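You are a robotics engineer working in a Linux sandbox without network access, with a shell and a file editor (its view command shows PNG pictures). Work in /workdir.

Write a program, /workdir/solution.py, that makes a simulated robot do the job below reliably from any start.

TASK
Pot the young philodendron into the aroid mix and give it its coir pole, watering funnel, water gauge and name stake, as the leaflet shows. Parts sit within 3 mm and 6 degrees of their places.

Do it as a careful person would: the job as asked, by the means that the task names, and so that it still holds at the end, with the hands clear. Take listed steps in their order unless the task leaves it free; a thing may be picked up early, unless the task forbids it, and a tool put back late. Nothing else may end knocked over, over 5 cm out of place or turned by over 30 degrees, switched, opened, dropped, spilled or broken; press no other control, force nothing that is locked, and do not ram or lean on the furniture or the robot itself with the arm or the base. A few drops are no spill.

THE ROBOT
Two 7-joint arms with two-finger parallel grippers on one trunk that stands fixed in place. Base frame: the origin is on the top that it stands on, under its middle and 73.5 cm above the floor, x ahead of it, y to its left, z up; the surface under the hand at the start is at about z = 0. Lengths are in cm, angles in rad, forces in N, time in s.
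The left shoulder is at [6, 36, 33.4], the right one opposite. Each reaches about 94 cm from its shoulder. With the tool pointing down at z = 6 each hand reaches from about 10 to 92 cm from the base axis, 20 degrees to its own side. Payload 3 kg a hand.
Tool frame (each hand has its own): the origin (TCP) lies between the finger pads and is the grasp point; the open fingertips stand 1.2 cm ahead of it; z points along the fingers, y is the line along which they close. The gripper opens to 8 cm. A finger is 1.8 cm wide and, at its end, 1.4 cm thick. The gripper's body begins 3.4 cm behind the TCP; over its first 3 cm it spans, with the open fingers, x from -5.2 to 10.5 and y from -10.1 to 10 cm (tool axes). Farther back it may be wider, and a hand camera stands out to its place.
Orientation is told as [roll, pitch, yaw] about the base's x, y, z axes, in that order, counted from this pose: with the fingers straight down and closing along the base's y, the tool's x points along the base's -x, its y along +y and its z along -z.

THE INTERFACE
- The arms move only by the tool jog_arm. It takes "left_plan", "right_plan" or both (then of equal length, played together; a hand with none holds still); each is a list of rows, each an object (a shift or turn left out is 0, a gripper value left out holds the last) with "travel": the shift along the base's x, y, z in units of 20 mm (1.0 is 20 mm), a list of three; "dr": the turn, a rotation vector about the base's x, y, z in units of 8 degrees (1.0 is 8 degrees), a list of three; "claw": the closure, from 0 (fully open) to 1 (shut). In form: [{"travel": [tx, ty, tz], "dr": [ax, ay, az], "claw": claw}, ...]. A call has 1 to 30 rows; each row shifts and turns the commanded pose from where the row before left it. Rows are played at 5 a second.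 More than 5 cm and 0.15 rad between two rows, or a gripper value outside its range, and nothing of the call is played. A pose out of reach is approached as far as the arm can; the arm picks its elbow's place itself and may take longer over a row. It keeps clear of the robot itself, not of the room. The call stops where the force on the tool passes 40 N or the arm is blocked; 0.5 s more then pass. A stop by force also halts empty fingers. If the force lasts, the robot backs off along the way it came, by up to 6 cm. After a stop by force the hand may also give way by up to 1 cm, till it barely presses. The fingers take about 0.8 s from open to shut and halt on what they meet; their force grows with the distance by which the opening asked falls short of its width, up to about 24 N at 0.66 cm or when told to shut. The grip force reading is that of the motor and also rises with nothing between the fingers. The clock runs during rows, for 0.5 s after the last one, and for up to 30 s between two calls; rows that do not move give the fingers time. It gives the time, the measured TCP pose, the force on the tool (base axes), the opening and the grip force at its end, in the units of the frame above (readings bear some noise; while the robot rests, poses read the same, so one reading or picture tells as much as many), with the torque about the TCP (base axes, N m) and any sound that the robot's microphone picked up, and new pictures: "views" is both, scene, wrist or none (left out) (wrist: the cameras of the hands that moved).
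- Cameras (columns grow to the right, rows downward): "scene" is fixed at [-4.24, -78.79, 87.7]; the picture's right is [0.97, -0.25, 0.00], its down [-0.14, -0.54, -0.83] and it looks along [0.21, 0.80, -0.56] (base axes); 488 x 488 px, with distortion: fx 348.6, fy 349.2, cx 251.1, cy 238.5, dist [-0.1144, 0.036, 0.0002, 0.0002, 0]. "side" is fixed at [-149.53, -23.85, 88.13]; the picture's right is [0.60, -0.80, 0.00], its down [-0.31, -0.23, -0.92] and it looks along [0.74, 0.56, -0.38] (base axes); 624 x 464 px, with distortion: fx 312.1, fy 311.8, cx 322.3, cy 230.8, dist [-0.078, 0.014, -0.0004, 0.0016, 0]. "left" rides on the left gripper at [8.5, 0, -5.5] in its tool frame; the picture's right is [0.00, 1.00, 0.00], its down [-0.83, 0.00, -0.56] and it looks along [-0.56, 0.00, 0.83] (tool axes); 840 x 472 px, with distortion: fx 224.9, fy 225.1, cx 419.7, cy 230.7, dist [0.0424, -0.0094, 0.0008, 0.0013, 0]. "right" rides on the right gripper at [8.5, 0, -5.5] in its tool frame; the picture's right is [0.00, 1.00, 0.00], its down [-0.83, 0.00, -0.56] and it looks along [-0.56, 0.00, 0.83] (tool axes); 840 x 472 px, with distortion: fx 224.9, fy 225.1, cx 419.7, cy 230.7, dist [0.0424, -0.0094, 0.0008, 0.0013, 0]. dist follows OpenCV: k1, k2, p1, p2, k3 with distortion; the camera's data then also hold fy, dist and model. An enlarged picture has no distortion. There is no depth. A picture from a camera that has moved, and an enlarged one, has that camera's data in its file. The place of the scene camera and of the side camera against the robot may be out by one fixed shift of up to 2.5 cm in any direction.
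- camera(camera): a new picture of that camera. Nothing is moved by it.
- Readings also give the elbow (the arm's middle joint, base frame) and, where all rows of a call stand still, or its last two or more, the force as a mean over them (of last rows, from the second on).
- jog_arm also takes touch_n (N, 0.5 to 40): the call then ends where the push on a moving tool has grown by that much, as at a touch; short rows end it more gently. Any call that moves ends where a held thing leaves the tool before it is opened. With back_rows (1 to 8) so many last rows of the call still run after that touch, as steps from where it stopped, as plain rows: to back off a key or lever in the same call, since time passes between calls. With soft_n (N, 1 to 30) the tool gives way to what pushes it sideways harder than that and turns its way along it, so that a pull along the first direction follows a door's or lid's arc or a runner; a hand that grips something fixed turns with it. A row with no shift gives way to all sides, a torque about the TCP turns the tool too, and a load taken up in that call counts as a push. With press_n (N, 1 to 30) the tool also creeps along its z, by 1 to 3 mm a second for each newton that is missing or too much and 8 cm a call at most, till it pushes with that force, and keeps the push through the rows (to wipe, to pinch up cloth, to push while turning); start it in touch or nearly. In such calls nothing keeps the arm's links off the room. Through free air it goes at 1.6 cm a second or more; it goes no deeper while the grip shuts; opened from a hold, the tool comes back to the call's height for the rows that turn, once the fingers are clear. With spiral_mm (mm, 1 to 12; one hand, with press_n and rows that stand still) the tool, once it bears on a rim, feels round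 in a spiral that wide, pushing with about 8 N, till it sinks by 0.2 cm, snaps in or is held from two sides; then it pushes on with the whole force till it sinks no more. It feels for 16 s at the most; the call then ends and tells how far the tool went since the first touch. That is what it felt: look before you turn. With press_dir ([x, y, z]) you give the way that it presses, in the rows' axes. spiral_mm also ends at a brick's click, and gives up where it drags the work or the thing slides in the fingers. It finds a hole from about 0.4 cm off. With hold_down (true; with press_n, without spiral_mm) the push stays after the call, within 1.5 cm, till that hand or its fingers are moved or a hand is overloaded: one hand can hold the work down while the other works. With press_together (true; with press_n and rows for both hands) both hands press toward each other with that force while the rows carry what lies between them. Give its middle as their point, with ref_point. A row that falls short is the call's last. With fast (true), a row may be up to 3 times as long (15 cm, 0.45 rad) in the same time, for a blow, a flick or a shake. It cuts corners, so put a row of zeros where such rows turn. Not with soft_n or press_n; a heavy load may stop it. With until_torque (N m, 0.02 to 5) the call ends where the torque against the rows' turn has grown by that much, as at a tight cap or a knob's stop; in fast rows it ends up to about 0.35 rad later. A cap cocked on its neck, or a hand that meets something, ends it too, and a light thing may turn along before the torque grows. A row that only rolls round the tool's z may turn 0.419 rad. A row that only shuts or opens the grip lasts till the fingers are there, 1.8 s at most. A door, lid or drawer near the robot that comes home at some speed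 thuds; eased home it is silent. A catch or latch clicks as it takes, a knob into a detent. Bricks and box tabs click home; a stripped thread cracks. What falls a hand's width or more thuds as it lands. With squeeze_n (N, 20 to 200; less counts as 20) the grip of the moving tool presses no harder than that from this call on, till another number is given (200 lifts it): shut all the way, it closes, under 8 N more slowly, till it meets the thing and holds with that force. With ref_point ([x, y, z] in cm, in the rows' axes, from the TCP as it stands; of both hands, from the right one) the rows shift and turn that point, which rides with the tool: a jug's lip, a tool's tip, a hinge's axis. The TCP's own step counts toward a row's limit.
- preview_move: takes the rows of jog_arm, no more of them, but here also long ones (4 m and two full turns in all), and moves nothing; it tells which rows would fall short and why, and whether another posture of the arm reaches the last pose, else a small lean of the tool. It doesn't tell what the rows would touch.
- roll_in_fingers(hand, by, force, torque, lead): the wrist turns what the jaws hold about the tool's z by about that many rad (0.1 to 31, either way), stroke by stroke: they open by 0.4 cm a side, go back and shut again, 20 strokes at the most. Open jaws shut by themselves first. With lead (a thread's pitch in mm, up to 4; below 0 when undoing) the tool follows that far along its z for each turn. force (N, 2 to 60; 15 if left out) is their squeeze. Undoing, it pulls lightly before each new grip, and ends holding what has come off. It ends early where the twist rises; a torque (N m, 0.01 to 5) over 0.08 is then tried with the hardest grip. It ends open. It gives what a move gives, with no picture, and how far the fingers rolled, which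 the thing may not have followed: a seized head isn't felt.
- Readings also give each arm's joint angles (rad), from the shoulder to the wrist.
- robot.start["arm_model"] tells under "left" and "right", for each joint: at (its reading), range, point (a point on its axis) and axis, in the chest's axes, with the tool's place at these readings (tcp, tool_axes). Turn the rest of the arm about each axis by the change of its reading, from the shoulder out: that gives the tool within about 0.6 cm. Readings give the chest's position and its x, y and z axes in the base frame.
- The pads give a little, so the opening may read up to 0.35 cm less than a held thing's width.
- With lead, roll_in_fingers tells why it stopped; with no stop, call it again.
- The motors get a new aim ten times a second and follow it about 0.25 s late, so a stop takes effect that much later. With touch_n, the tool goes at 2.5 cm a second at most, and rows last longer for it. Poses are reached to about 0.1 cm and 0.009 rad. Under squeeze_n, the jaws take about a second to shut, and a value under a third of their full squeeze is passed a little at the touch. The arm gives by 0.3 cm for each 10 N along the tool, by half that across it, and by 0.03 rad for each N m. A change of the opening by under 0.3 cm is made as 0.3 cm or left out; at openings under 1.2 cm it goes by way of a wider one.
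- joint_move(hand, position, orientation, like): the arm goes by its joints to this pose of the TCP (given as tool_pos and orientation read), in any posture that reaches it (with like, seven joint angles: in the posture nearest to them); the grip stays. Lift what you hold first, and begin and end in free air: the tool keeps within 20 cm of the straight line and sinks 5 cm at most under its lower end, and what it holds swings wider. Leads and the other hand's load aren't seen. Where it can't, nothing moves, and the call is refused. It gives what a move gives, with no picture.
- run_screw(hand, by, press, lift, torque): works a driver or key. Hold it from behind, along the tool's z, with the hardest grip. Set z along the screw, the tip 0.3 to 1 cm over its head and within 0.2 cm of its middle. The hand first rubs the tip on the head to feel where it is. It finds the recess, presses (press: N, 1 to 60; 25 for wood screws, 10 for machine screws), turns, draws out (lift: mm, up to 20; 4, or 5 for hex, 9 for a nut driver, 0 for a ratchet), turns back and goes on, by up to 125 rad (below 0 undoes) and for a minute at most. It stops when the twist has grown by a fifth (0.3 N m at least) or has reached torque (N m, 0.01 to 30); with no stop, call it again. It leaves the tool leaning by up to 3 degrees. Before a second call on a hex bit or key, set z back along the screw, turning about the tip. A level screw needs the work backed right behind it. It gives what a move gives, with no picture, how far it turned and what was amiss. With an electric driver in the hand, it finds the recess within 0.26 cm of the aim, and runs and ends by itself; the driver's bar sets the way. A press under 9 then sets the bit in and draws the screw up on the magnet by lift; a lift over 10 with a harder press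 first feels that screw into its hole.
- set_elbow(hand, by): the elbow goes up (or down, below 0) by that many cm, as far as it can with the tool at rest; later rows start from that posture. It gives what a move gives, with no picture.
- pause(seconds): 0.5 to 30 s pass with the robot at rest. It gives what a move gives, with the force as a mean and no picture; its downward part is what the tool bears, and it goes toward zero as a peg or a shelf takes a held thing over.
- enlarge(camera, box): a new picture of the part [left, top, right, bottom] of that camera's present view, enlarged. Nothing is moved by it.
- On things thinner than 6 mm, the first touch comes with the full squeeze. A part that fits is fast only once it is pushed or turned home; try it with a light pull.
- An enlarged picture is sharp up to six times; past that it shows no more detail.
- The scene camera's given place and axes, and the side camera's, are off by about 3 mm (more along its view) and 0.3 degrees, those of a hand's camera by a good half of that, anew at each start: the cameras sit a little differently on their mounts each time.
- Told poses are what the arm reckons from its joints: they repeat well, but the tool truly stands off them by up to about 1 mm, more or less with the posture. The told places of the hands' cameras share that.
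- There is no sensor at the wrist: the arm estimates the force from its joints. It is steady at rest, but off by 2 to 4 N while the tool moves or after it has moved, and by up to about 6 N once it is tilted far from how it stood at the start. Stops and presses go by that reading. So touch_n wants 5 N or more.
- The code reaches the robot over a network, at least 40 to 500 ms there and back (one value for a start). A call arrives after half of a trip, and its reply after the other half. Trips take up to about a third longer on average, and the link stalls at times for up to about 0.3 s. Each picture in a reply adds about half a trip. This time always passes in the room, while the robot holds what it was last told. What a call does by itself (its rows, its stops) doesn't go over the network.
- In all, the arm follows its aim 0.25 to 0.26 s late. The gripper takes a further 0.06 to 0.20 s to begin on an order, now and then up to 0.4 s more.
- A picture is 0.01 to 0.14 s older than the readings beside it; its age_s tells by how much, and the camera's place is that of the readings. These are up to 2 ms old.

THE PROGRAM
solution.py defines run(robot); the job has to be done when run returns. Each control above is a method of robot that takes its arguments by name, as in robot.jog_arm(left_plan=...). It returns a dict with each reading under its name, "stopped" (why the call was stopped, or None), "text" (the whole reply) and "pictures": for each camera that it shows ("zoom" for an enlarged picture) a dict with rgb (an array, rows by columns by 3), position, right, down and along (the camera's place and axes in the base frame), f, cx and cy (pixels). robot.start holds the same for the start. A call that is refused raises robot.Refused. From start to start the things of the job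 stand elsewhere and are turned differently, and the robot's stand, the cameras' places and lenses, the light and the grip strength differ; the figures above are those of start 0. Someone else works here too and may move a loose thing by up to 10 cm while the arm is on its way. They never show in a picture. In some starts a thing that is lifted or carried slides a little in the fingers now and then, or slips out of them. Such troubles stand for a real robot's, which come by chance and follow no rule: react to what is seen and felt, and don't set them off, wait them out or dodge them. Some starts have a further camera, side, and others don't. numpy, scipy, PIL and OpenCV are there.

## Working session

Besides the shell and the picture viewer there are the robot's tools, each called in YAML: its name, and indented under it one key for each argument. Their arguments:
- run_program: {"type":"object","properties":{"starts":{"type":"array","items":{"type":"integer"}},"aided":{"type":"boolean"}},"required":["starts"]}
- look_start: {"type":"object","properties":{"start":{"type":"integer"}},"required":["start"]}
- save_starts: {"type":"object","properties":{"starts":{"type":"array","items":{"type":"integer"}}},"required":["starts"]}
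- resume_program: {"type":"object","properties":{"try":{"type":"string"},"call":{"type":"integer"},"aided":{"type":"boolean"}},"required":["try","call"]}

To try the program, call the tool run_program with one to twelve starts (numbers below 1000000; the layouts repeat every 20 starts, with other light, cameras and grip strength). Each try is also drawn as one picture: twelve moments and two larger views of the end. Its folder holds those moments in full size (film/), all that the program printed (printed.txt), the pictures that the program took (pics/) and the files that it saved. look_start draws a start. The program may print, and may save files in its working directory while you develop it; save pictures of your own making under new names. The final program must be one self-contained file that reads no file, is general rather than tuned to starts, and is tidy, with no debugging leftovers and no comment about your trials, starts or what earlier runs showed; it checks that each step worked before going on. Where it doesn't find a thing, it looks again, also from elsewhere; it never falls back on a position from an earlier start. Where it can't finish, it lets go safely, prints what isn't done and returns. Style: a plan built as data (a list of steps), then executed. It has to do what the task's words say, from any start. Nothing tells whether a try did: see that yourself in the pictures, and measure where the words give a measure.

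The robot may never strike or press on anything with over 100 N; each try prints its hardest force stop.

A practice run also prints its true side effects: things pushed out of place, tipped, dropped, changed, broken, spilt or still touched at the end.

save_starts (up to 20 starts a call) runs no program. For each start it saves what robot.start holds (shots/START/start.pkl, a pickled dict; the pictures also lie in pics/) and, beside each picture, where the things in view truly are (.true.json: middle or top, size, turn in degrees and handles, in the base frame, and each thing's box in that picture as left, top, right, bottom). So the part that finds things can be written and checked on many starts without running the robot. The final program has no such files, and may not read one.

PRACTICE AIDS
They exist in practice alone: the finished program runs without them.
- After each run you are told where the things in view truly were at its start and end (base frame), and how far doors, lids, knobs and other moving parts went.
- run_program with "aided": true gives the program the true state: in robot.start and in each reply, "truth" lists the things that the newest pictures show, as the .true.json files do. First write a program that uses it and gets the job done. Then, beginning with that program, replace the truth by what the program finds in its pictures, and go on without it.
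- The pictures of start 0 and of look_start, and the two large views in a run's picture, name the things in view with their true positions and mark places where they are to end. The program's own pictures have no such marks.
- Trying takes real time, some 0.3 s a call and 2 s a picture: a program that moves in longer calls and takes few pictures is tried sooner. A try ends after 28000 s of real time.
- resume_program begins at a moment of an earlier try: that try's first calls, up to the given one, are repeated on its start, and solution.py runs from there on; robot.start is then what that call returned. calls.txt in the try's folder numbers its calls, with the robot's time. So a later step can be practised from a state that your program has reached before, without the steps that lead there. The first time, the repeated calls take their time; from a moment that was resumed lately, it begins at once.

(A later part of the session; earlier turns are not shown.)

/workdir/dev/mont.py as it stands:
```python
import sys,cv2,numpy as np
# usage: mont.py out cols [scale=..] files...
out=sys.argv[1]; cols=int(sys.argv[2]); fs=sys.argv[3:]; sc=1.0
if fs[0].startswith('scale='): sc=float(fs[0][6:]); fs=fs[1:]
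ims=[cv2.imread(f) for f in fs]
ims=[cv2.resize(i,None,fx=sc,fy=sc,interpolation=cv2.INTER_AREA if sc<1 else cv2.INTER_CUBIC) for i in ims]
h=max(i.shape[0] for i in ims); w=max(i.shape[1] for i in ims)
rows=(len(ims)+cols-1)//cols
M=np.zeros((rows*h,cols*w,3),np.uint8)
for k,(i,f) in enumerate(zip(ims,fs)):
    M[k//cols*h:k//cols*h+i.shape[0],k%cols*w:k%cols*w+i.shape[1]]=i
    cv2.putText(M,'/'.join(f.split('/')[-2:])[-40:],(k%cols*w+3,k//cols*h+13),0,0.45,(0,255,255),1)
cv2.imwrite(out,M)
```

run_program:
  starts: [0,3,7,8,9,10]
  aided: true

```text
start 0: the program ran to its end; ended at 1087 s after 636 calls; force stops 0; side effects: none; picture: runs/020_start0/film.png
truly, at the start (base frame, cm): young philodendron middle [38.5, 20.4, 8.5], turned 165.0 degrees; coir pole section middle [36.5, -17.2, 5.4], turned 131.0 degrees; coir pole section middle [48.5, -24.5, 5.4], turned 71.0 degrees; coir pole section middle [49.0, -4.8, 5.4], turned -92.0 degrees; watering funnel middle [38.8, -30.0, 3.3], turned -170.0 degrees; water gauge middle [48.5, 39.6, 4.8], turned -157.0 degrees; bamboo name stake middle [43.1, 33.5, 4.9], turned -90.0 degrees; leaflet middle [66.2, 7.3, 13.3], turned -91.0 degrees; glazed planter middle [35.0, 3.5, 6.4], turned -90.0 degrees; work board middle [36.2, 3.5, 1.8], turned -90.0 degrees
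truly, at the end (base frame, cm): young philodendron middle [30.1, 3.8, 14.1], turned -91.0 degrees; coir pole section middle [36.5, -17.2, 5.4], turned 131.0 degrees; coir pole section middle [48.5, -24.5, 5.4], turned 71.0 degrees; coir pole section middle [49.0, -4.8, 5.4], turned -92.0 degrees; watering funnel middle [38.8, -30.0, 3.3], turned -170.0 degrees; water gauge middle [36.5, -1.3, 10.6], turned -156.0 degrees; bamboo name stake middle [42.0, 20.1, 2.4], turned -92.0 degrees
[267 p28] name stake: it does not go home
[510 p48] name stake: no hand can take it there
[528 p51] name stake: no hand can take it there
[534 p52] name stake: no hand can take it there
[580 p59] name stake: no hand can take it there
[631 p67] Stopped: no name stake was found.
[636 p67] Not fitted: name stake, first pole section, second pole section, third pole section, funnel.
[636 p67] t 1086.9 cpu 83

start 3: the program ran to its end; ended at 1027 s after 452 calls; force stops 0; side effects: none; picture: runs/020_start3/film.png
truly, at the start (base frame, cm): young philodendron middle [35.5, 21.1, 8.5], turned -88.0 degrees; coir pole section middle [34.0, -11.8, 5.4], turned -117.0 degrees; coir pole section middle [25.3, -29.7, 5.4], turned -21.0 degrees; coir pole section middle [44.8, -15.1, 5.4], turned -92.0 degrees; watering funnel middle [41.1, -28.1, 3.3], turned -152.0 degrees; water gauge middle [46.7, 17.0, 4.8], turned -168.0 degrees; bamboo name stake middle [38.1, 33.5, 4.9], turned -90.0 degrees; leaflet middle [60.1, 13.0, 13.3], turned -89.0 degrees; glazed planter middle [30.0, 3.5, 6.4], turned -90.0 degrees
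truly, at the end (base frame, cm): young philodendron middle [25.0, 3.8, 14.1], turned -90.0 degrees; coir pole section middle [34.0, -11.8, 5.4], turned -117.0 degrees; coir pole section middle [25.3, -29.7, 5.4], turned -21.0 degrees; coir pole section middle [44.8, -15.1, 5.4], turned -92.0 degrees; watering funnel middle [41.1, -28.1, 3.3], turned -152.0 degrees; water gauge middle [46.7, 17.0, 4.8], turned -168.0 degrees; bamboo name stake middle [38.1, 33.5, 4.9], turned -90.0 degrees
[49 p9] philodendron: the planter is not where it was
[189 p31] water gauge: it is no longer where it was
[209 p35] water gauge: it is no longer where it was
[229 p39] water gauge: it is no longer where it was
[278 p47] water gauge: it is no longer where it was
[312 p53] water gauge: it is no longer where it was
[332 p57] water gauge: it is no longer where it was
[395 p67] water gauge: it is no longer where it was
[443 p75] water gauge: it is no longer where it was
[446 p75] Stopped: the water gauge could not be fitted.
[452 p75] Not fitted: water gauge, name stake, first pole section, second pole section, third pole section, funnel.
[452 p75] t 1026.4 cpu 121

start 7: the program ran to its end; ended at 701 s after 478 calls; force stops 0; side effects: none; picture: runs/020_start7/film.png
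truly, at the start (base frame, cm): young philodendron middle [37.1, 22.9, 8.5], turned 104.0 degrees; coir pole section middle [28.0, -10.0, 5.4], turned 110.0 degrees; coir pole section middle [28.4, -25.4, 5.4], turned 127.0 degrees; coir pole section middle [36.6, -12.0, 5.4], turned 152.0 degrees; watering funnel middle [36.7, -30.1, 3.3], turned 97.0 degrees; bamboo name stake middle [38.1, 33.5, 4.9], turned -90.0 degrees; leaflet middle [60.7, 3.0, 13.3], turned -93.0 degrees
truly, at the end (base frame, cm): young philodendron middle [25.1, 3.8, 14.1], turned -91.0 degrees; coir pole section middle [28.0, -10.0, 5.4], turned 110.0 degrees; coir pole section middle [28.4, -25.4, 5.4], turned 127.0 degrees; coir pole section middle [36.6, -12.0, 5.4], turned 152.0 degrees; watering funnel middle [36.7, -30.1, 3.3], turned 97.0 degrees; water gauge middle [31.5, -1.3, 10.6], turned -55.0 degrees; bamboo name stake middle [37.8, 33.4, 4.9], turned -90.0 degrees
[264 p43] name stake: it is no longer where it was
[435 p63] name stake: it is no longer where it was
[472 p69] Stopped: the name stake could not be fitted.
[478 p69] Not fitted: name stake, first pole section, second pole section, third pole section, funnel.
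[478 p69] t 701.2 cpu 47

start 8: the program ran to its end; ended at 837 s after 442 calls; force stops 0; side effects: none; picture: runs/020_start8/film.png
truly, at the start (base frame, cm): young philodendron middle [46.7, 13.1, 8.5], turned 135.0 degrees; coir pole section middle [48.6, -10.5, 5.4], turned -28.0 degrees; coir pole section middle [35.4, -37.3, 5.4], turned -72.0 degrees; coir pole section middle [48.5, -2.1, 5.4], turned 75.0 degrees; watering funnel middle [48.2, -38.5, 3.3], turned -20.0 degrees; water gauge middle [40.7, 29.7, 4.8], turned 95.0 degrees; bamboo name stake middle [43.1, 23.5, 4.9], turned -90.0 degrees; leaflet middle [66.5, -2.8, 13.3], turned -91.0 degrees; glazed planter middle [35.0, -6.5, 6.4], turned -90.0 degrees; work board middle [36.2, -6.5, 1.8], turned -90.0 degrees
truly, at the end (base frame, cm): young philodendron middle [30.0, -6.2, 14.1], turned -91.0 degrees; coir pole section middle [38.3, -6.5, 21.4], turned -29.0 degrees; coir pole section middle [38.3, -6.4, 28.4], turned -47.0 degrees; coir pole section middle [38.3, -6.5, 14.4], turned 43.0 degrees; watering funnel middle [38.4, -6.5, 33.3], turned -20.0 degrees; water gauge middle [36.5, -11.3, 10.6], turned 5.0 degrees; bamboo name stake middle [36.1, -1.8, 10.1], turned -90.0 degrees
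[148 p28] first pole section: the left hand was stopped: stopped in row 6 (left hand): the held thing left the tool; the commanded pose is now the measured one
[194 p34] first pole section: the right hand was stopped: stopped in row 6 (right hand): the held thing left the tool; the commanded pose is now the measured one
[437 p76] Stopped: no pole section was found.
[442 p76] Not fitted: first pole section, second pole section.
[442 p76] t 837.1 cpu 84

start 9: the program ran to its end; ended at 445 s after 175 calls; force stops 0; side effects: none; picture: runs/020_start9/film.png
truly, at the start (base frame, cm): young philodendron middle [37.1, 20.0, 8.5], turned 17.0 degrees; coir pole section middle [41.0, -13.0, 5.4], turned -29.0 degrees; coir pole section middle [42.6, -21.8, 5.4], turned 113.0 degrees; coir pole section middle [31.3, -11.6, 5.4], turned 88.0 degrees; watering funnel middle [35.5, -29.8, 3.3], turned -153.0 degrees; water gauge middle [34.2, 31.9, 4.8], turned -112.0 degrees; bamboo name stake middle [38.1, 33.5, 4.9], turned -90.0 degrees; leaflet middle [60.8, 5.6, 13.3], turned -89.0 degrees; glazed planter middle [30.0, 3.5, 6.4], turned -90.0 degrees; work board middle [31.2, 3.5, 1.8], turned -90.0 degrees
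truly, at the end (base frame, cm): young philodendron middle [25.0, 3.9, 14.1], turned -90.0 degrees; coir pole section middle [41.0, -13.0, 5.4], turned -29.0 degrees; coir pole section middle [42.6, -21.8, 5.4], turned 113.0 degrees; coir pole section middle [31.3, -11.6, 5.4], turned 88.0 degrees; watering funnel middle [35.5, -29.8, 3.3], turned -153.0 degrees; water gauge middle [28.8, 23.3, 1.9], turned -69.0 degrees; bamboo name stake middle [38.1, 33.5, 4.9], turned -90.0 degrees
[68 p13] water gauge: the left hand was stopped: stopped in row 7 (left hand): the held thing left the tool; the commanded pose is now the measured one
[82 p14] water gauge: the right hand was stopped: it fell short of its goal
[98 p15] water gauge: the right hand was stopped: it fell short of its goal
[113 p16] water gauge: the right hand was stopped: it fell short of its goal
[129 p17] water gauge: the right hand was stopped: it fell short of its goal
[145 p18] water gauge: the right hand was stopped: it fell short of its goal
[159 p19] water gauge: the right hand was stopped: it fell short of its goal
[169 p20] water gauge: no hand can take it there
[171 p20] Stopped: the water gauge could not be fitted.
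[175 p20] Not fitted: water gauge, name stake, first pole section, second pole section, third pole section, funnel.
[175 p20] t 445.3 cpu 75

start 10: the program ran to its end; ended at 1149 s after 658 calls; force stops 0; side effects: none; picture: runs/020_start10/film.png
truly, at the start (base frame, cm): young philodendron middle [28.3, 23.6, 8.5], turned -112.0 degrees; coir pole section middle [24.8, -10.2, 5.4], turned -109.0 degrees; coir pole section middle [43.6, -29.9, 5.4], turned -166.0 degrees; coir pole section middle [39.8, -11.7, 5.4], turned -18.0 degrees; watering funnel middle [34.9, -28.2, 3.3], turned -38.0 degrees; water gauge middle [42.6, 28.7, 4.8], turned 75.0 degrees; bamboo name stake middle [38.1, 33.5, 4.9], turned -90.0 degrees; leaflet middle [60.4, 1.8, 13.3], turned -89.0 degrees; glazed planter middle [30.0, 3.5, 6.4], turned -90.0 degrees; work board middle [31.2, 3.5, 1.8], turned -90.0 degrees
truly, at the end (base frame, cm): young philodendron middle [27.2, 26.2, 8.5], turned -88.0 degrees; coir pole section middle [24.8, -10.2, 5.4], turned -109.0 degrees; coir pole section middle [43.6, -29.9, 5.4], turned -166.0 degrees; coir pole section middle [39.8, -11.7, 5.4], turned -18.0 degrees; watering funnel middle [34.9, -28.2, 3.3], turned -38.0 degrees; water gauge middle [42.6, 28.7, 4.8], turned 75.0 degrees; bamboo name stake middle [38.1, 33.5, 4.9], turned -90.0 degrees
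[35 p7] philodendron: the planter is not where it was
[118 p20] philodendron: the planter is not where it was
[198 p32] philodendron: the planter is not where it was
[279 p44] philodendron: the planter is not where it was
[359 p56] philodendron: the planter is not where it was
[439 p68] philodendron: the planter is not where it was
[519 p80] philodendron: the planter is not where it was
[599 p92] philodendron: the planter is not where it was
[654 p99] Stopped: the philodendron could not be fitted.
[658 p99] Not fitted: philodendron, water gauge, name stake, first pole section, second pole section, third pole section, funnel.
[658 p99] t 1148.4 cpu 73
```

```bash
cd /workdir; awk -F'[[ ]' '$2>=84 && $2<=150' runs/020_start0/log.txt | grep -v confirm | cut -c1-150; grep LOWER runs/020_start0/log.txt | cut -c1-70 | sed -n 12,70p | paste - - -
```

```text
[84 p16] SIGHT gauge True [36.56 -1.37  6.72] err [ 0.06 -0.08  0.02] tilt 0.1/0 misfit 0.13
[85 p16] jog l 6 [38.61 -1.38 30.07] [ 0.4 19.9  0.5] w 3.03 F [-1.4, -0.2, 1.0] 
[86 p16] jog l 12 [47.98 26.45 29.96] [-0.1 34.4 -0.3] w 3.03 F [-0.1, -0.2, 0.2] 
[87 p16] jog l 1 [47.99 26.46 29.96] [-0.1 34.4 -0.3] w 3.03 F [-0.1, -0.1, 0.2] 
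[88 p16] jog l 2 [47.99 26.46 29.96] [-0.1 34.4 -0.3] w 7.99 F [-0.1, -0.3, 0.4] 
[90 p17] stock 1.0s 
[90 p17] GRASP 0.2s left stake (0, array([42.96, 33.8 ,  7.49]), array([ 0., 50., 90.]), array([36.15,  8.44, 12.76]), array([-0., 50., 90.]))
[91 p17] jog l 19 [42.92 38.42 29.97] [ 0.4 50.  90.8] w 7.99 F [-0.4, -0.5, 0.4] 
[92 p17] jog l 8 [42.9  38.46 11.34] [-0.4 50.3 90. ] w 7.99 F [0.2, -1.8, -1.3] 
[93 p17] jog l 2 [42.89 38.47 11.34] [-0.4 50.2 90. ] w 2.41 F [0.2, -2.1, -1.2] 
[95 p18] SIGHT stake True [43.32 33.46  1.29] err [ 0.22 -0.04 -0.06] tilt 0.0/2 yaw -89.9/-90.0 misfit 0.79
[96 p18] jog l 6 [43.34 36.01  9.41] [ 0.4 50.1 90.1] w 2.41 F [0.1, -1.0, -1.1] 
[98 p19] SIGHT stake True [43.32 33.45  1.3 ] err [ 0.22 -0.05 -0.05] tilt 0.0/2 yaw -89.4/-90.0 misfit 0.81
[99 p19] jog l 5 [43.29 33.75  7.49] [ 0.2 49.6 90.9] w 2.41 F [0.6, -2.1, -0.4] 
[101 p20] SIGHT stake True [43.31 33.45  1.3 ] err [ 0.21 -0.05 -0.05] tilt 0.0/2 yaw -89.6/-90.0 misfit 0.78
[102 p20] jog l 1 [43.34 33.73  7.47] [-0.3 50.2 90. ] w 2.41 F [-0.1, -1.6, -0.8] 
[103 p20] jog l 4 [43.17 33.74  7.48] [ 0.6 50.2 90.7] w 0.41 F [-5.5, -1.0, 0.0] 
[104 p20] jog l 6 [43.33 33.72 11.  ] [ 0.  50.2 90.2] w 0.33 F [0.5, -2.5, -1.9] 
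[105 p20] jog l 7 [43.35 33.79 20.36] [ 0.  50.1 90.2] w 0.33 F [-0.2, -1.2, -0.8] 
[106 p20] jog l 14 [36.2   8.28 20.36] [-0.6 50.2 89.7] w 0.33 F [-0.1, -1.2, -0.4] 
[107 p20] jog l 1 [36.16  8.46 18.89] [ 0.2 50.1 89.9] w 0.33 F [-0.3, -0.9, -0.9] 
[109 p21] SIGHT planter True [35.06  3.39  0.99] err [ 0.06 -0.11  0.09] tilt 0.0/0 yaw -90.3/-90.0 
[111 p22]     held fit 0.63 foot [-1.32  0.    1.44] swing 1.6 before err [ 0.16 -0.11  2.11] tilt 0.3/3 yaw -90.2/-90.0
[111 p22] HELD err [ 0.15 -0.27  0.17] tilt 1.5/3 yaw -90.2/-90.0
[112 p22] jog l 4 [36.24  8.43 20.86] [-0.4 48.8 89.5] w 0.33 F [-0.6, -1.0, -1.1] 
[113 p22] jog l 5 [36.29  8.36 18.29] [-0.4 48.7 89. ] w 0.33 F [0.3, -2.3, -0.6] 
[115 p22] jog l 1 [36.26  8.35 18.21] [-0.6 48.2 89.3] w 0.33 F [-0.4, -1.2, -1.1] 
[116 p22] jog l 26 [36.31  8.34 17.79] [-0.6 48.2 89.3] w 0.33 F [0.5, -1.2, -0.8] stopped in row 6 (left hand): the force on the tool changed by as m
[116 p22] LOWER stake gap 3.08 [ 0.03 -0.05]
[117 p22] jog l 1 [36.14  8.49 18.27] [-0.4 48.7 89.5] w 0.33 F [0.0, -1.4, -0.9] 
[119 p22] jog l 1 [36.29  8.41 18.28] [ 0.3 48.6 89.5] w 0.33 F [0.7, -1.5, -0.4] 
[120 p22] jog l 26 [36.26  8.34 17.8 ] [ 0.3 48.6 89.5] w 0.33 F [0.2, -1.7, 0.6] stopped in row 5 (left hand): the force on the tool changed by as mu
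[120 p22] LOWER stake gap 3.09 [ 0.04 -0.05]
[121 p22] jog l 1 [36.27  8.49 18.27] [-0.4 48.7 89.4] w 0.33 F [0.0, -1.7, -0.6] 
[123 p22] jog l 1 [36.28  8.49 18.27] [-0.4 48.7 89.4] w 0.33 F [0.1, -1.6, -0.7] 
[124 p22] jog l 26 [36.21  8.43 17.81] [-0.4 48.7 89.4] w 0.33 F [-0.4, -1.2, 0.4] stopped in row 6 (left hand): the force on the tool changed by as m
[124 p22] LOWER stake gap 3.10 [-0.04 -0.02]
[125 p22] jog l 1 [36.33  8.52 18.27] [-0.4 48.7 89.4] w 0.33 F [-0.2, -1.0, -1.8] 
[127 p22] jog l 26 [36.35  8.5  17.79] [-0.4 48.7 89.5] w 0.33 F [-0.9, -1.3, 0.1] stopped in row 6 (left hand): the force on the tool changed by as m
[127 p22] LOWER stake gap 3.08 [ 0.04 -0.01]
[128 p22] jog l 1 [36.25  8.29 18.31] [-0.6 48.2 88.8] w 0.33 F [0.6, -0.6, -0.8] 
[130 p22] jog l 1 [36.36  8.27 18.28] [ 0.3 48.6 90. ] w 0.33 F [-1.7, -1.4, -0.5] 
[131 p22] jog l 26 [36.39  8.27 17.75] [ 0.3 48.6 90. ] w 0.33 F [-0.2, -0.9, -0.1] stopped in row 6 (left hand): the force on the tool changed by as 
[131 p22] LOWER stake gap 3.04 [ 0.08 -0.03]
[132 p22] jog l 1 [36.15  8.58 18.24] [-0.5 48.7 88.9] w 0.33 F [-0.1, -0.4, -1.2] 
[134 p22] jog l 1 [36.24  8.52 18.26] [ 0.  48.6 89.7] w 0.33 F [-1.4, -2.3, -1.6] 
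[135 p22] jog l 26 [36.28  8.51 17.77] [ 0.  48.6 89.6] w 0.33 F [-1.2, -2.4, 0.9] stopped in row 7 (left hand): the force on the tool changed by as m
[135 p22] LOWER stake gap 3.06 [ 0.06 -0.  ]
[136 p22] jog l 1 [36.35  8.39 18.29] [ 0.  48.6 89.7] w 0.33 F [-0.2, -1.8, -1.8] 
[138 p22] jog l 1 [36.46  8.37 18.27] [-0.8 48.8 89.1] w 0.33 F [0.7, -2.0, -0.9] 
[139 p22] jog l 26 [36.43  8.32 17.76] [-0.8 48.8 89.1] w 0.33 F [0.0, -1.4, 0.2] stopped in row 7 (left hand): the force on the tool changed by as mu
[139 p22] LOWER stake gap 3.05 [-0.   -0.04]
[140 p22] jog l 1 [36.22  8.24 18.28] [-0.4 48.4 89.1] w 0.33 F [-0.4, -2.4, -1.4] 
[142 p22] jog l 1 [36.21  8.23 18.28] [-0.4 48.4 89.1] w 0.33 F [-0.1, -2.2, -1.3] 
[143 p22] jog l 26 [36.24  8.16 17.78] [-0.4 48.4 89. ] w 0.33 F [-0.5, -1.9, -0.3] stopped in row 7 (left hand): the force on the tool changed by as 
[143 p22] LOWER stake gap 3.07 [ 0.02 -0.08]
[144 p22] jog l 6 [36.22  8.27 20.9 ] [-0.4 48.4 89. ] w 0.33 F [-0.6, -1.5, -0.7] 
[145 p22] jog l 1 [36.24  8.27 22.43] [-0.4 48.4 89.1] w 0.33 F [0.3, -1.8, -1.3] 
[146 p22] jog l 1 [36.26  8.38 22.45] [-0.2 48.9 89.7] w 0.33 F [-0.7, -2.1, -0.7] 
[147 p22] jog l 1 [36.3   8.35 20.87] [-0.4 48.4 89. ] w 0.33 F [-0.9, -2.1, -1.1] 
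[149 p23] SIGHT planter True [35.08  3.41  0.98] err [ 0.08 -0.09  0.08] tilt 0.0/0 yaw -90.2/-90.0 
[160 p24] LOWER stake gap 3.05 [-0.01 -0.05]	[164 p24] LOWER stake gap 3.03 [ 0.02 -0.05]	[168 p24] LOWER stake gap 3.09 [ 0.06 -0.09]
[172 p24] LOWER stake gap 3.07 [ 0.05 -0.01]	[176 p24] LOWER stake gap 3.04 [ 0.07 -0.  ]	[180 p24] LOWER stake gap 3.03 [ 0.07 -0.02]
[184 p24] LOWER stake gap 3.04 [-0.02 -0.04]	[197 p26] LOWER stake gap 3.06 [-0.   -0.02]	[201 p26] LOWER stake gap 3.05 [ 0.05 -0.08]
[205 p26] LOWER stake gap 3.05 [ 0.09 -0.01]	[209 p26] LOWER stake gap 3.03 [ 0.03 -0.02]	[213 p26] LOWER stake gap 3.05 [-0.02  0.01]
[217 p26] LOWER stake gap 3.04 [ 0.02 -0.02]	[221 p26] LOWER stake gap 3.06 [ 0.01 -0.02]	[225 p26] LOWER stake gap 3.04 [-0.04 -0.08]
[238 p28] LOWER stake gap 3.02 [0.05 0.  ]	[242 p28] LOWER stake gap 3.02 [ 0.03 -0.09]	[246 p28] LOWER stake gap 3.02 [0.01 0.01]
[250 p28] LOWER stake gap 3.03 [-0.   -0.05]	[254 p28] LOWER stake gap 3.02 [0.06 0.06]	[258 p28] LOWER stake gap 3.03 [ 0.04 -0.07]
[262 p28] LOWER stake gap 3.01 [ 0.06 -0.04]	[266 p28] LOWER stake gap 3.02 [-0.02  0.  ]	[280 p30] LOWER stake gap 2.31 [ 0.06 -0.01]
[284 p30] LOWER stake gap 2.31 [0.05 0.01]	[288 p30] LOWER stake gap 2.31 [0.11 0.02]	[292 p30] LOWER stake gap 2.28 [-0.02  0.04]
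[296 p30] LOWER stake gap 2.31 [ 0.09 -0.05]	[300 p30] LOWER stake gap 2.29 [-0.01 -0.03]	[304 p30] LOWER stake gap 2.30 [-0.01  0.05]
[308 p30] LOWER stake gap 2.29 [0.09 0.01]	[320 p32] LOWER stake gap 2.32 [0.03 0.06]	[324 p32] LOWER stake gap 2.30 [ 0.06 -0.03]
[328 p32] LOWER stake gap 2.27 [ 0.07 -0.03]	[332 p32] LOWER stake gap 2.30 [ 0.08 -0.02]	[336 p32] LOWER stake gap 2.32 [ 0.01 -0.05]
[340 p32] LOWER stake gap 2.28 [ 0.06 -0.01]	[344 p32] LOWER stake gap 2.31 [0.07 0.  ]	[348 p32] LOWER stake gap 2.28 [ 0.07 -0.04]
[360 p34] LOWER stake gap 2.29 [0.08 0.02]	[364 p34] LOWER stake gap 2.29 [ 0.05 -0.01]	[368 p34] LOWER stake gap 2.28 [-0.05 -0.04]
[372 p34] LOWER stake gap 2.29 [0.03 0.1 ]	[376 p34] LOWER stake gap 2.29 [-0.03 -0.03]	[380 p34] LOWER stake gap 2.28 [ 0.11 -0.03]
[384 p34] LOWER stake gap 2.28 [-0.02  0.02]	[388 p34] LOWER stake gap 2.27 [0.12 0.  ]	[400 p36] LOWER stake gap 2.31 [ 0.   -0.05]
[403 p36] LOWER stake gap 2.31 [0.04 0.01]	[407 p36] LOWER stake gap 2.30 [ 0.01 -0.01]	[411 p36] LOWER stake gap 2.29 [ 0.11 -0.01]
[415 p36] LOWER stake gap 2.31 [0.1  0.01]	[419 p36] LOWER stake gap 2.31 [0.05 0.04]	[423 p36] LOWER stake gap 2.31 [ 0.07 -0.01]
[427 p36] LOWER stake gap 2.33 [ 0.02 -0.02]		
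```

```bash
cd /workdir; head -c 600 runs/020_start8/calls.txt; echo; awk -F'[[ ]' '($2>=143 && $2<=152) || ($2>=189 && $2<=197)' runs/020_start8/log.txt | grep -v confirm | cut -c1-170;  awk -F'[[ ]' '($2>=63 && $2<=84)' runs/020_start9/log.txt | grep -v "confirm [^w]" | cut -c1-170; ls runs/020_start9 | grep -v "^d0"
```

```text
1 1.6 s jog_arm
2 4.3 s jog_arm
3 5.3 s jog_arm
4 7.1 s jog_arm
5 9.5 s jog_arm
6 10.4 s jog_arm
7 11.8 s jog_arm
8 13.1 s pause
9 13.3 s enlarge
10 15.1 s jog_arm
11 16.4 s pause
12 16.7 s enlarge
13 20.9 s jog_arm
14 22.5 s jog_arm
15 23.8 s pause
16 24.1 s enlarge
17 30.2 s jog_arm
18 32.1 s jog_arm
19 33.7 s jog_arm
20 35.0 s pause
21 35.4 s enlarge
22 38.0 s jog_arm
23 39.3 s pause
24 39.5 s enlarge
25 42.3 s jog_arm
26 43.5 s pause
27 43.8 s enlarge
28 45.3 s jog_arm
29 47.8 s jog_arm
30 49.8 s jog_arm
31 52.0 s jog_arm
32 58.8 s jog_arm
33 61.2 s jog_arm
34 62.4 s jog_arm
35 63.7 s paus
[143 p27] jog l 6 [48.43 -2.07  6.77] [  -0.3    0.3 -135. ] w 6.78 F [-1.7, -0.6, 0.5] 
[145 p28] SIGHT pole True [48.48 -2.09  0.84] err [-0.02  0.01 -0.06] tilt 0.0/0 
[146 p28] jog l 1 [48.51 -2.06  6.69] [   0.1   -0.1 -135. ] w 6.78 F [-0.5, -1.5, 0.3] 
[147 p28] jog l 4 [48.51 -2.05  6.68] [   0.1   -0.1 -135. ] w 4.12 F [-0.5, -1.4, 0.4] 
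[148 p28] jog l 6 [48.49 -2.07 10.2 ] [   0.1   -0.1 -135. ] w 3.14 F [-1.0, -2.2, 0.7] stopped in row 6 (left hand): the held thing left the tool; the commanded p
[148 p28] PRINT first pole section: the left hand was stopped: stopped in row 6 (left hand): the held thing left the tool; the commanded pose is now the measured one
[150 p28] jog l 1 [48.53 -2.12 10.21] [   0.2   -0.1 -135. ] w 1.29 F [-2.8, -1.8, 6.2] 
[152 p29]     held fit 0.47 foot [0.05 0.   1.48] swing 1.3 before err [-0.    0.05  3.46] tilt 0.1/0
[152 p29] HELD err [-0.04 -0.    1.98] tilt 1.3/0
[189 p34] SIGHT pole True [ 35.38 -37.33   0.86] err [-0.02 -0.03 -0.04] tilt 0.0/0 
[190 p34] jog r 1 [ 35.44 -37.35   6.77] [ 0.1 19.9 15.1] w 6.8 F [0.3, -0.4, 0.3] 
[191 p34] jog r 4 [ 35.44 -37.35   6.77] [ 0.1 19.9 15.1] w 4.14 F [0.2, -0.4, 0.5] 
[192 p34] jog r 6 [ 35.4  -37.39  10.31] [ 0.1 19.9 15.1] w 4.14 F [0.9, -0.5, -0.4] 
[193 p34] jog r 9 [ 35.4  -37.32  23.98] [ 0.1 19.9 15.1] w 4.14 F [1.0, 0.3, -0.3] 
[194 p34] jog r 17 [ 36.31 -27.15  24.  ] [-0.1 20.  15. ] w 2.64 F [0.4, -0.4, 0.6] stopped in row 6 (right hand): the held thing left the tool; the commanded 
[194 p34]    >> heard: thud
[194 p34] PRINT first pole section: the right hand was stopped: stopped in row 6 (right hand): the held thing left the tool; the commanded pose is now the measured one
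[197 p34] jog r 7 [ 36.26 -27.1   38.02] [ 0.  19.8 15. ] w 0.0 F [0.2, -0.2, -0.3] 
[63 p13]     confirm water gauge 0.61 [34.23 31.88  0.86] tilt 0
[63 p13]     confirm water gauge 0.61 [34.23 31.88  0.86] tilt 0
[63 p13] SIGHT gauge True [34.23 31.88  0.86] err [ 0.03 -0.02 -0.04] tilt 0.0/0 
[64 p13] jog l 1 [34.23 31.88  7.27] [-0.4 19.8 15. ] w 4.0 F [-0.9, 0.3, 1.5] 
[65 p13] jog l 4 [34.22 31.88  7.26] [-0.4 19.8 15. ] w 1.54 F [-0.9, 0.3, 1.5] 
[66 p13] jog l 6 [34.27 31.88 10.77] [-0.4 19.8 15. ] w 1.54 F [-1.1, 0.1, -1.1] 
[67 p13] jog l 8 [34.29 31.91 22.13] [-0.4 19.8 15. ] w 1.54 F [-0.9, -0.8, -0.5] 
[68 p13] jog l 18 [33.37 21.07 22.04] [ 0.  19.9 10.4] w 0.0 F [-1.5, 0.8, -0.2] stopped in row 7 (left hand): the held thing left the tool; the commanded p
[68 p13]    >> heard: thud
[68 p13] PRINT water gauge: the left hand was stopped: stopped in row 7 (left hand): the held thing left the tool; the commanded pose is now the measured one
[71 p13] jog l 5 [33.33 21.07 29.96] [ 0.  19.8 10.4] w 0.0 F [-2.0, 0.5, -0.1] 
[72 p13] jog l 7 [30.07 36.6  30.03] [-0.4 34.4 -0.2] w 0.0 F [-0.5, 0.8, -0.7] 
[73 p13] jog l 1 [29.97 36.59 30.05] [ 0.3 34.3  0.2] w 0.0 F [-0.3, 0.9, -0.4] 
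[74 p13] jog l 2 [29.97 36.55 30.04] [ 0.3 34.3  0.2] w 8.01 F [-1.0, 1.0, 0.1] 
[76 p14]     confirm water gauge 0.04 [50.44 23.7  -0.01] tilt 0
[76 p14]     confirm water gauge 0.36 [32.37 24.45  2.47] tilt 95
[76 p14]     confirm water gauge 0.08 [54.91 26.39  0.58] tilt 76
[76 p14]     confirm water gauge 0.05 [10.58 30.38  0.56] tilt 78
[76 p14]     confirm water gauge 0.09 [50.8  25.78  1.09] tilt 91
[76 p14]     confirm water gauge 0.07 [10.48 41.09  0.47] tilt 57
[76 p14] stock 3.4s 
[76 p14] GRASP 1.0s left gauge None
[76 p14] GRASP 1.0s right gauge (1, array([26.4 , 22.62,  2.6 ]), array([  0.,  50., 197.]), array([30.89, 21.79,  7.1 ]), array([  0., -45., 195.]))
[77 p14] jog l 5 [29.99 36.54 38.01] [ 0.3 34.2  0.2] w 8.01 F [-1.4, 0.3, 0.1] 
[78 p14] jog l 9 [37.94 55.99 38.02] [ 0.1  0.  -0.1] w 8.01 F [-0.5, -0.5, 0.5] 
[79 p14] jog l 1 [38.06 55.97 38.01] [ 0.1 -0.1 -0.1] w 8.01 F [-0.4, -0.4, 0.4] 
[80 p14] jog r 30 [26.31 -0.16 37.97] [  0.2  36.2 142.8] w 8.01 F [-0.4, 0.9, 0.1] 
[81 p14] jog r 12 [21.84 21.2  37.92] [   0.3   50.4 -162.8] w 8.01 F [-1.9, 0.6, 0.3] 
[82 p14] jog r 12 [21.86 21.21 36.44] [   0.2   50.4 -162.9] w 8.01 F [-0.6, 1.1, -0.7] 
[82 p14] PRINT water gauge: the right hand was stopped: it fell short of its goal
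calls.txt
film
film.png
log.txt
pics
printed.txt
solution.py
```

```bash
cd /workdir; python dev/mont.py view/a.png 2 runs/020_start0/d021_base_planter.png runs/020_start0/d022_held_stake.png runs/020_start0/d029_base_holder.png runs/020_start0/d030_held_stake.png; awk -F'[[ ]' '($2>=428 && $2<=512)' runs/020_start0/log.txt | grep -E "PRINT|SIGHT|HELD|GRASP|REVIEW|confirm name" | cut -c1-150 | head -50
```

```text
[432 p36] REVIEW 1
[438 p37] SIGHT planter True [34.94  3.54  0.95] err [-0.06  0.04  0.05] tilt 0.0/0 yaw -90.2/-90.0 
[438 p37]     confirm name stake 0.00 [36.14  8.23  6.56] tilt 0
[438 p37]     confirm name stake 0.02 [36.57  8.99  6.55] tilt 0
[438 p37] SIGHT stake False [36.16  8.23  6.55] err [ -5.84 -11.87   7.7 ] tilt 0.0/75 yaw -90.2/-92.0 misfit 0.00
[449 p39] SIGHT planter True [34.88  3.56  0.95] err [-0.12  0.06  0.05] tilt 0.0/0 yaw -89.8/-90.0 
[449 p39]     confirm name stake 0.00 [36.05  8.26  6.55] tilt 0
[449 p39]     confirm name stake 0.01 [36.53  7.09  6.55] tilt 0
[449 p39] SIGHT stake False [36.06  8.27  6.55] err [ -5.94 -11.83   7.7 ] tilt 0.0/75 yaw -89.8/-92.0 misfit 0.00
[456 p40] SIGHT planter True [34.92  3.52  0.96] err [-0.08  0.02  0.06] tilt 0.0/0 yaw -90.1/-90.0 
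[456 p40]     confirm name stake 0.00 [36.09  8.21  6.56] tilt 0
[456 p40]     confirm name stake 0.01 [36.81  8.49  6.56] tilt 0
[456 p40] SIGHT stake False [36.13  8.21  6.56] err [ -5.87 -11.89   7.71] tilt 0.0/75 yaw -90.1/-92.0 misfit 0.00
[463 p41] SIGHT planter True [34.84  3.59  0.94] err [-0.16  0.09  0.04] tilt 0.0/0 yaw -90.1/-90.0 
[463 p41]     confirm name stake -0.00 [36.04  8.28  6.54] tilt 0
[463 p41]     confirm name stake 0.00 [35.17  7.02  6.54] tilt 0
[463 p41] SIGHT stake False [36.04  8.28  6.54] err [ -5.96 -11.82   7.69] tilt 0.0/75 yaw -90.1/-92.0 misfit 0.00
[470 p42] SIGHT planter True [34.97  3.52  0.91] err [-0.03  0.02  0.01] tilt 0.0/0 yaw -90.2/-90.0 
[470 p42]     confirm name stake 0.00 [36.16  8.2   6.52] tilt 0
[470 p42]     confirm name stake 0.01 [35.95  9.43  6.51] tilt 0
[470 p42] SIGHT stake False [36.19  8.21  6.51] err [ -5.81 -11.89   7.66] tilt 0.0/75 yaw -90.2/-92.0 misfit 0.00
[477 p43] SIGHT planter True [34.85  3.61  0.93] err [-0.15  0.11  0.03] tilt 0.0/0 yaw -89.5/-90.0 
[477 p43]     confirm name stake 0.00 [36.03  8.35  6.53] tilt 0
[477 p43]     confirm name stake 0.01 [35.92  7.08  6.53] tilt 0
[477 p43] SIGHT stake False [36.01  8.32  6.53] err [ -5.99 -11.78   7.68] tilt 0.0/75 yaw -89.5/-92.0 misfit 0.00
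[483 p44]     confirm name stake 0.05 [42.92 33.52  1.29] tilt 1
[483 p44]     confirm name stake 0.07 [52.12 31.99  2.08] tilt 92
[483 p44]     confirm name stake 0.08 [52.39 18.25  1.73] tilt 88
[490 p45]     confirm name stake 0.08 [51.77 15.39  2.84] tilt 109
[490 p45]     confirm name stake 0.03 [ 42.06 -39.92   0.98] tilt 95
[490 p45]     confirm name stake 0.08 [51.34 14.46  3.59] tilt 108
[490 p45]     confirm name stake 0.10 [52.32 11.69  1.69] tilt 88
[490 p45]     confirm name stake 0.03 [ 42.06 -39.92   0.98] tilt 95
[498 p46]     confirm name stake 0.04 [42.98 33.49  1.29] tilt 1
[498 p46]     confirm name stake 0.21 [42.17 16.67  1.59] tilt 88
[498 p46]     confirm name stake 0.14 [41.3  16.65  1.13] tilt 90
[504 p47]     confirm name stake 0.08 [42.09 21.47  1.21] tilt 64
[504 p47]     confirm name stake 0.08 [42.09 21.47  1.21] tilt 64
[504 p47]     confirm name stake 0.05 [52.32 -4.84  0.31] tilt 62
[504 p47]     confirm name stake 0.04 [ 52.47 -13.65   0.28] tilt 66
[510 p48]     confirm name stake 0.01 [42.91 33.51  1.29] tilt 1
[510 p48]     confirm name stake 0.46 [41.68 16.65  1.92] tilt 91
[510 p48]     confirm name stake 0.08 [52.14  7.42  2.  ] tilt 92
[510 p48]     confirm name stake 0.06 [50.85  6.34  3.79] tilt 105
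[510 p48] GRASP 0.0s left stake None
[510 p48] GRASP 0.0s right stake None
[510 p48] PRINT name stake: no hand can take it there
```

View /workdir/view/a.png

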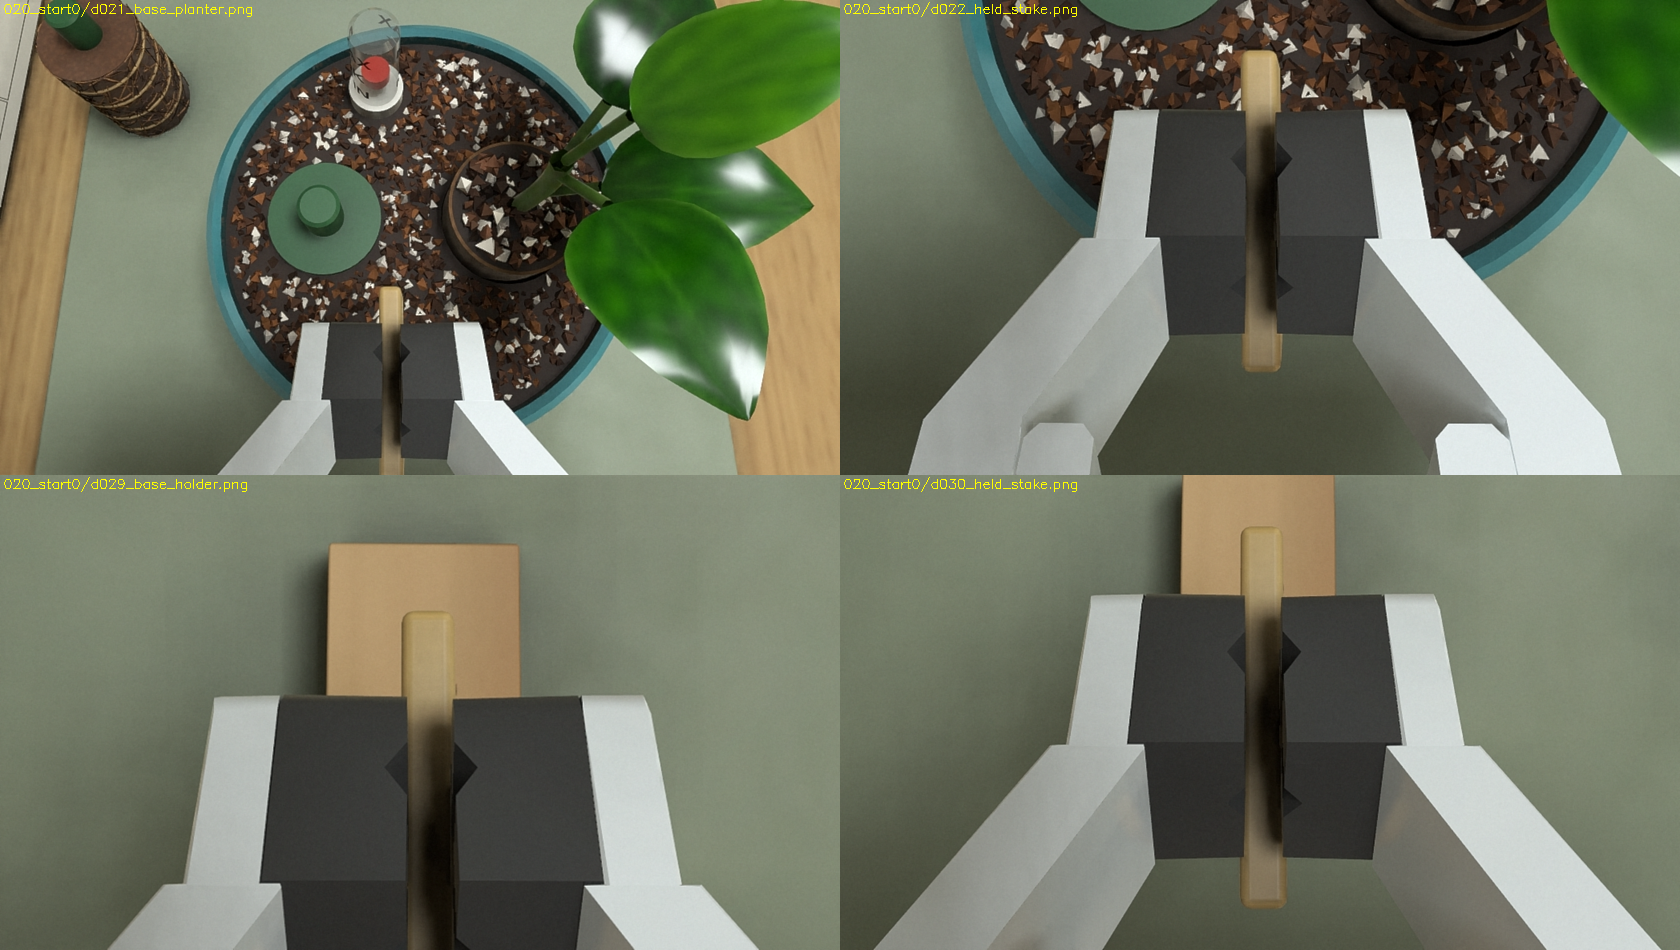

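```bash
cd /workdir; ls runs/020_start3 | grep png | sed -n '5,34p' | tr '\n' ' '; awk -F'[[ ]' '($2>=28 && $2<=36)' runs/020_start10/log.txt | cut -c1-150; awk -F'[[ ]' '($2>=28 && $2<=36)' runs/020_start3/log.txt | cut -c1-150; awk -F'[[ ]' '($2>=172 && $2<=190)' runs/020_start3/log.txt | cut -c1-150; python dev/mont.py view/a.png 2 runs/020_start10/d007*.png runs/020_start3/d007*.png runs/020_start3/d030*.png runs/020_start3/d031*.png
```

```text
d005_survey_left.png d006_sight_philodendron.png d007_sight_philodendron.png d008_sight_philodendron.png d009_base_planter.png d010_held_philodendron.png d011_survey_left.png d012_survey_right.png d013_survey_left.png d014_survey_right.png d015_survey_left.png d016_survey_right.png d017_survey_left.png d018_survey_right.png d019_survey_left.png d020_sight_philodendron.png d021_sight_philodendron.png d022_sight_philodendron.png d023_base_planter.png d024_held_philodendron.png d025_sight_philodendron.png d026_survey_left.png d027_survey_right.png d028_survey_left.png d029_sight_gauge.png d030_sight_gauge.png d031_sight_gauge.png d032_survey_left.png d033_sight_gauge.png d034_sight_gauge.png [28 p6] jog l 1 [28.3  22.94 14.54] [ 0.2 29.7 -9.3] w 4.41 F [-1.2, 0.5, 2.5] 
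[29 p6] jog l 4 [28.29 22.94 14.54] [ 0.2 29.7 -9.3] w 1.7 F [-1.1, -0.2, 1.4] 
[30 p6] jog l 6 [28.26 22.94 18.  ] [ 0.1 29.8 -9.4] w 1.89 F [-1.7, -1.1, 1.1] 
[31 p6] jog l 7 [28.28 22.98 27.86] [ 0.1 29.8 -9.4] w 1.91 F [-1.9, -1.6, -1.2] 
[32 p6] jog l 12 [25.16  3.14 27.71] [ 3.4 29.5 18.8] w 1.87 F [1.0, 1.0, 1.2] 
[33 p6] jog l 1 [25.29  3.29 26.22] [ 3.4 29.5 18.8] w 1.85 F [0.8, 0.5, 1.0] 
[35 p7]     confirm planter 0.14 [29.84  3.51  0.88] tilt 0
[35 p7]     confirm planter 0.14 [29.84  3.51  0.88] tilt 0
[35 p7] SIGHT planter False [29.81  3.44  0.89] err [-0.19 -0.06 -0.01] tilt 0.0/0 yaw -90.1/-90.0 
[35 p7] PRINT philodendron: the planter is not where it was
[29 p5]     confirm philodendron 0.26 [37.25 20.77  0.89] tilt 0
[29 p5]     confirm water gauge 0.14 [46.62 17.    0.9 ] tilt 0
[29 p5]     confirm water gauge 0.15 [46.62 17.    0.9 ] tilt 0
[29 p5] stock 1.2s 
[29 p5] GRASP 0.3s left philodendron (0, array([35.76, 20.46, 14.59]), array([  -0.,   -5., -166.]), array([25.28,  3.21, 20.2 ]), array([  -0.,   -5.
[30 p5] jog l 30 [37.1  21.3  30.01] [  -0.2   -0.1 -145.3] w 8.0 F [0.0, -0.5, 1.6] 
[31 p5] jog l 5 [36.25 20.5  30.02] [  -0.3   -5.3 -166.2] w 8.0 F [-2.6, -0.3, 1.5] 
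[32 p5] jog l 5 [36.28 20.6  20.63] [   0.1   -5.1 -166.2] w 8.0 F [-1.7, -0.4, 0.5] 
[33 p5] jog l 2 [36.27 20.63 20.64] [   0.1   -5.1 -165.7] w 4.39 F [-0.8, -0.2, 0.9] 
[35 p6]     confirm philodendron 0.27 [37.28 20.87  0.88] tilt 0
[35 p6]     confirm philodendron 0.27 [37.28 20.87  0.88] tilt 0
[35 p6]     confirm philodendron 0.27 [37.28 20.87  0.88] tilt 0
[35 p6]     confirm philodendron 0.27 [37.28 20.87  0.88] tilt 0
[35 p6]     confirm philodendron 0.11 [37.28 20.88  0.88] tilt 0
[35 p6]     confirm philodendron 0.11 [37.28 20.9   0.89] tilt 0
[35 p6] SIGHT philodendron True [37.28 20.87  0.88] err [-0.06  0.03 -0.02] tilt 0.0/0 yaw -87.7/-88.0 
[36 p6] jog l 6 [36.02 20.6  17.51] [   0.1   -5.1 -165.7] w 4.39 F [-1.6, -1.2, 0.6] 
[172 p27] jog r 11 [ 38.09 -56.09  38.05] [ 0.2  0.3 -0.1] w 8.0 F [-2.0, 1.3, -0.3] 
[173 p27] jog r 1 [ 38.01 -55.97  38.04] [ 0.1  0.2 -0.1] w 8.0 F [-1.4, 0.3, -0.2] 
[174 p27] jog l 1 [37.98 56.02 38.07] [ 0.  -0.2  0. ] w 8.0 F [-1.8, 0.2, 1.5] 
[175 p27] jog l 16 [51.92 15.49 37.99] [ 0.3 34.4 -0.1] w 8.0 F [-1.3, -0.8, 0.1] 
[176 p27] jog l 1 [51.94 15.64 38.06] [-0.2 34.1  0.2] w 8.0 F [0.0, -1.1, -0.2] 
[178 p28]     confirm drilled block 0.07 [ 33.81 -11.98   0.9 ] tilt 0
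[178 p28]     confirm stake holder 0.13 [ 33.26 -12.42   0.9 ] tilt 0
[178 p28]     confirm water gauge 0.25 [46.65 16.94  0.9 ] tilt 0
[178 p28] stock 1.1s 
[178 p28] GRASP 2.7s left gauge (0, array([46.65, 16.94,  7.3 ]), array([  -0.,   30., -150.]), array([31.49, -1.22, 13.08]), array([ -0.,  30., -75.]
[179 p28] jog l 27 [44.1  15.38 38.02] [  -0.1   30.3 -150.4] w 8.0 F [-1.6, 0.8, 0.5] 
[180 p28] jog l 10 [44.   15.45 12.52] [   0.1   29.8 -150. ] w 8.0 F [-0.1, 0.8, 2.4] 
[181 p28] jog l 2 [43.99 15.44 12.5 ] [   0.1   29.7 -149.9] w 3.99 F [-0.6, 0.5, 1.3] 
[183 p29]     confirm water gauge 0.30 [46.68 17.01  0.87] tilt 0
[183 p29]     confirm water gauge 0.30 [46.68 17.01  0.87] tilt 0
[183 p29] SIGHT gauge True [46.68 17.01  0.87] err [-0.02  0.01 -0.03] tilt 0.0/0 
[184 p29] jog l 6 [45.39 16.28  9.88] [  -0.1   30.2 -149.9] w 3.99 F [-2.2, 0.2, 0.4] 
[186 p30]     confirm water gauge 0.23 [46.68 16.99  0.84] tilt 0
[186 p30]     confirm water gauge 0.23 [46.68 16.99  0.84] tilt 0
[186 p30] SIGHT gauge True [46.68 16.99  0.84] err [-0.02 -0.01 -0.06] tilt 0.0/0 
[187 p30] jog l 6 [46.74 17.    7.18] [   0.    30.2 -149.9] w 3.99 F [-0.9, 0.4, 0.4] 
[189 p31]     confirm water gauge 0.10 [46.66 16.98  0.81] tilt 0
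[189 p31]     confirm water gauge 0.10 [46.66 16.98  0.81] tilt 0
[189 p31] SIGHT gauge False [46.68 16.99  0.84] err [-0.02 -0.01 -0.06] tilt 0.0/0 
[189 p31] PRINT water gauge: it is no longer where it was
```

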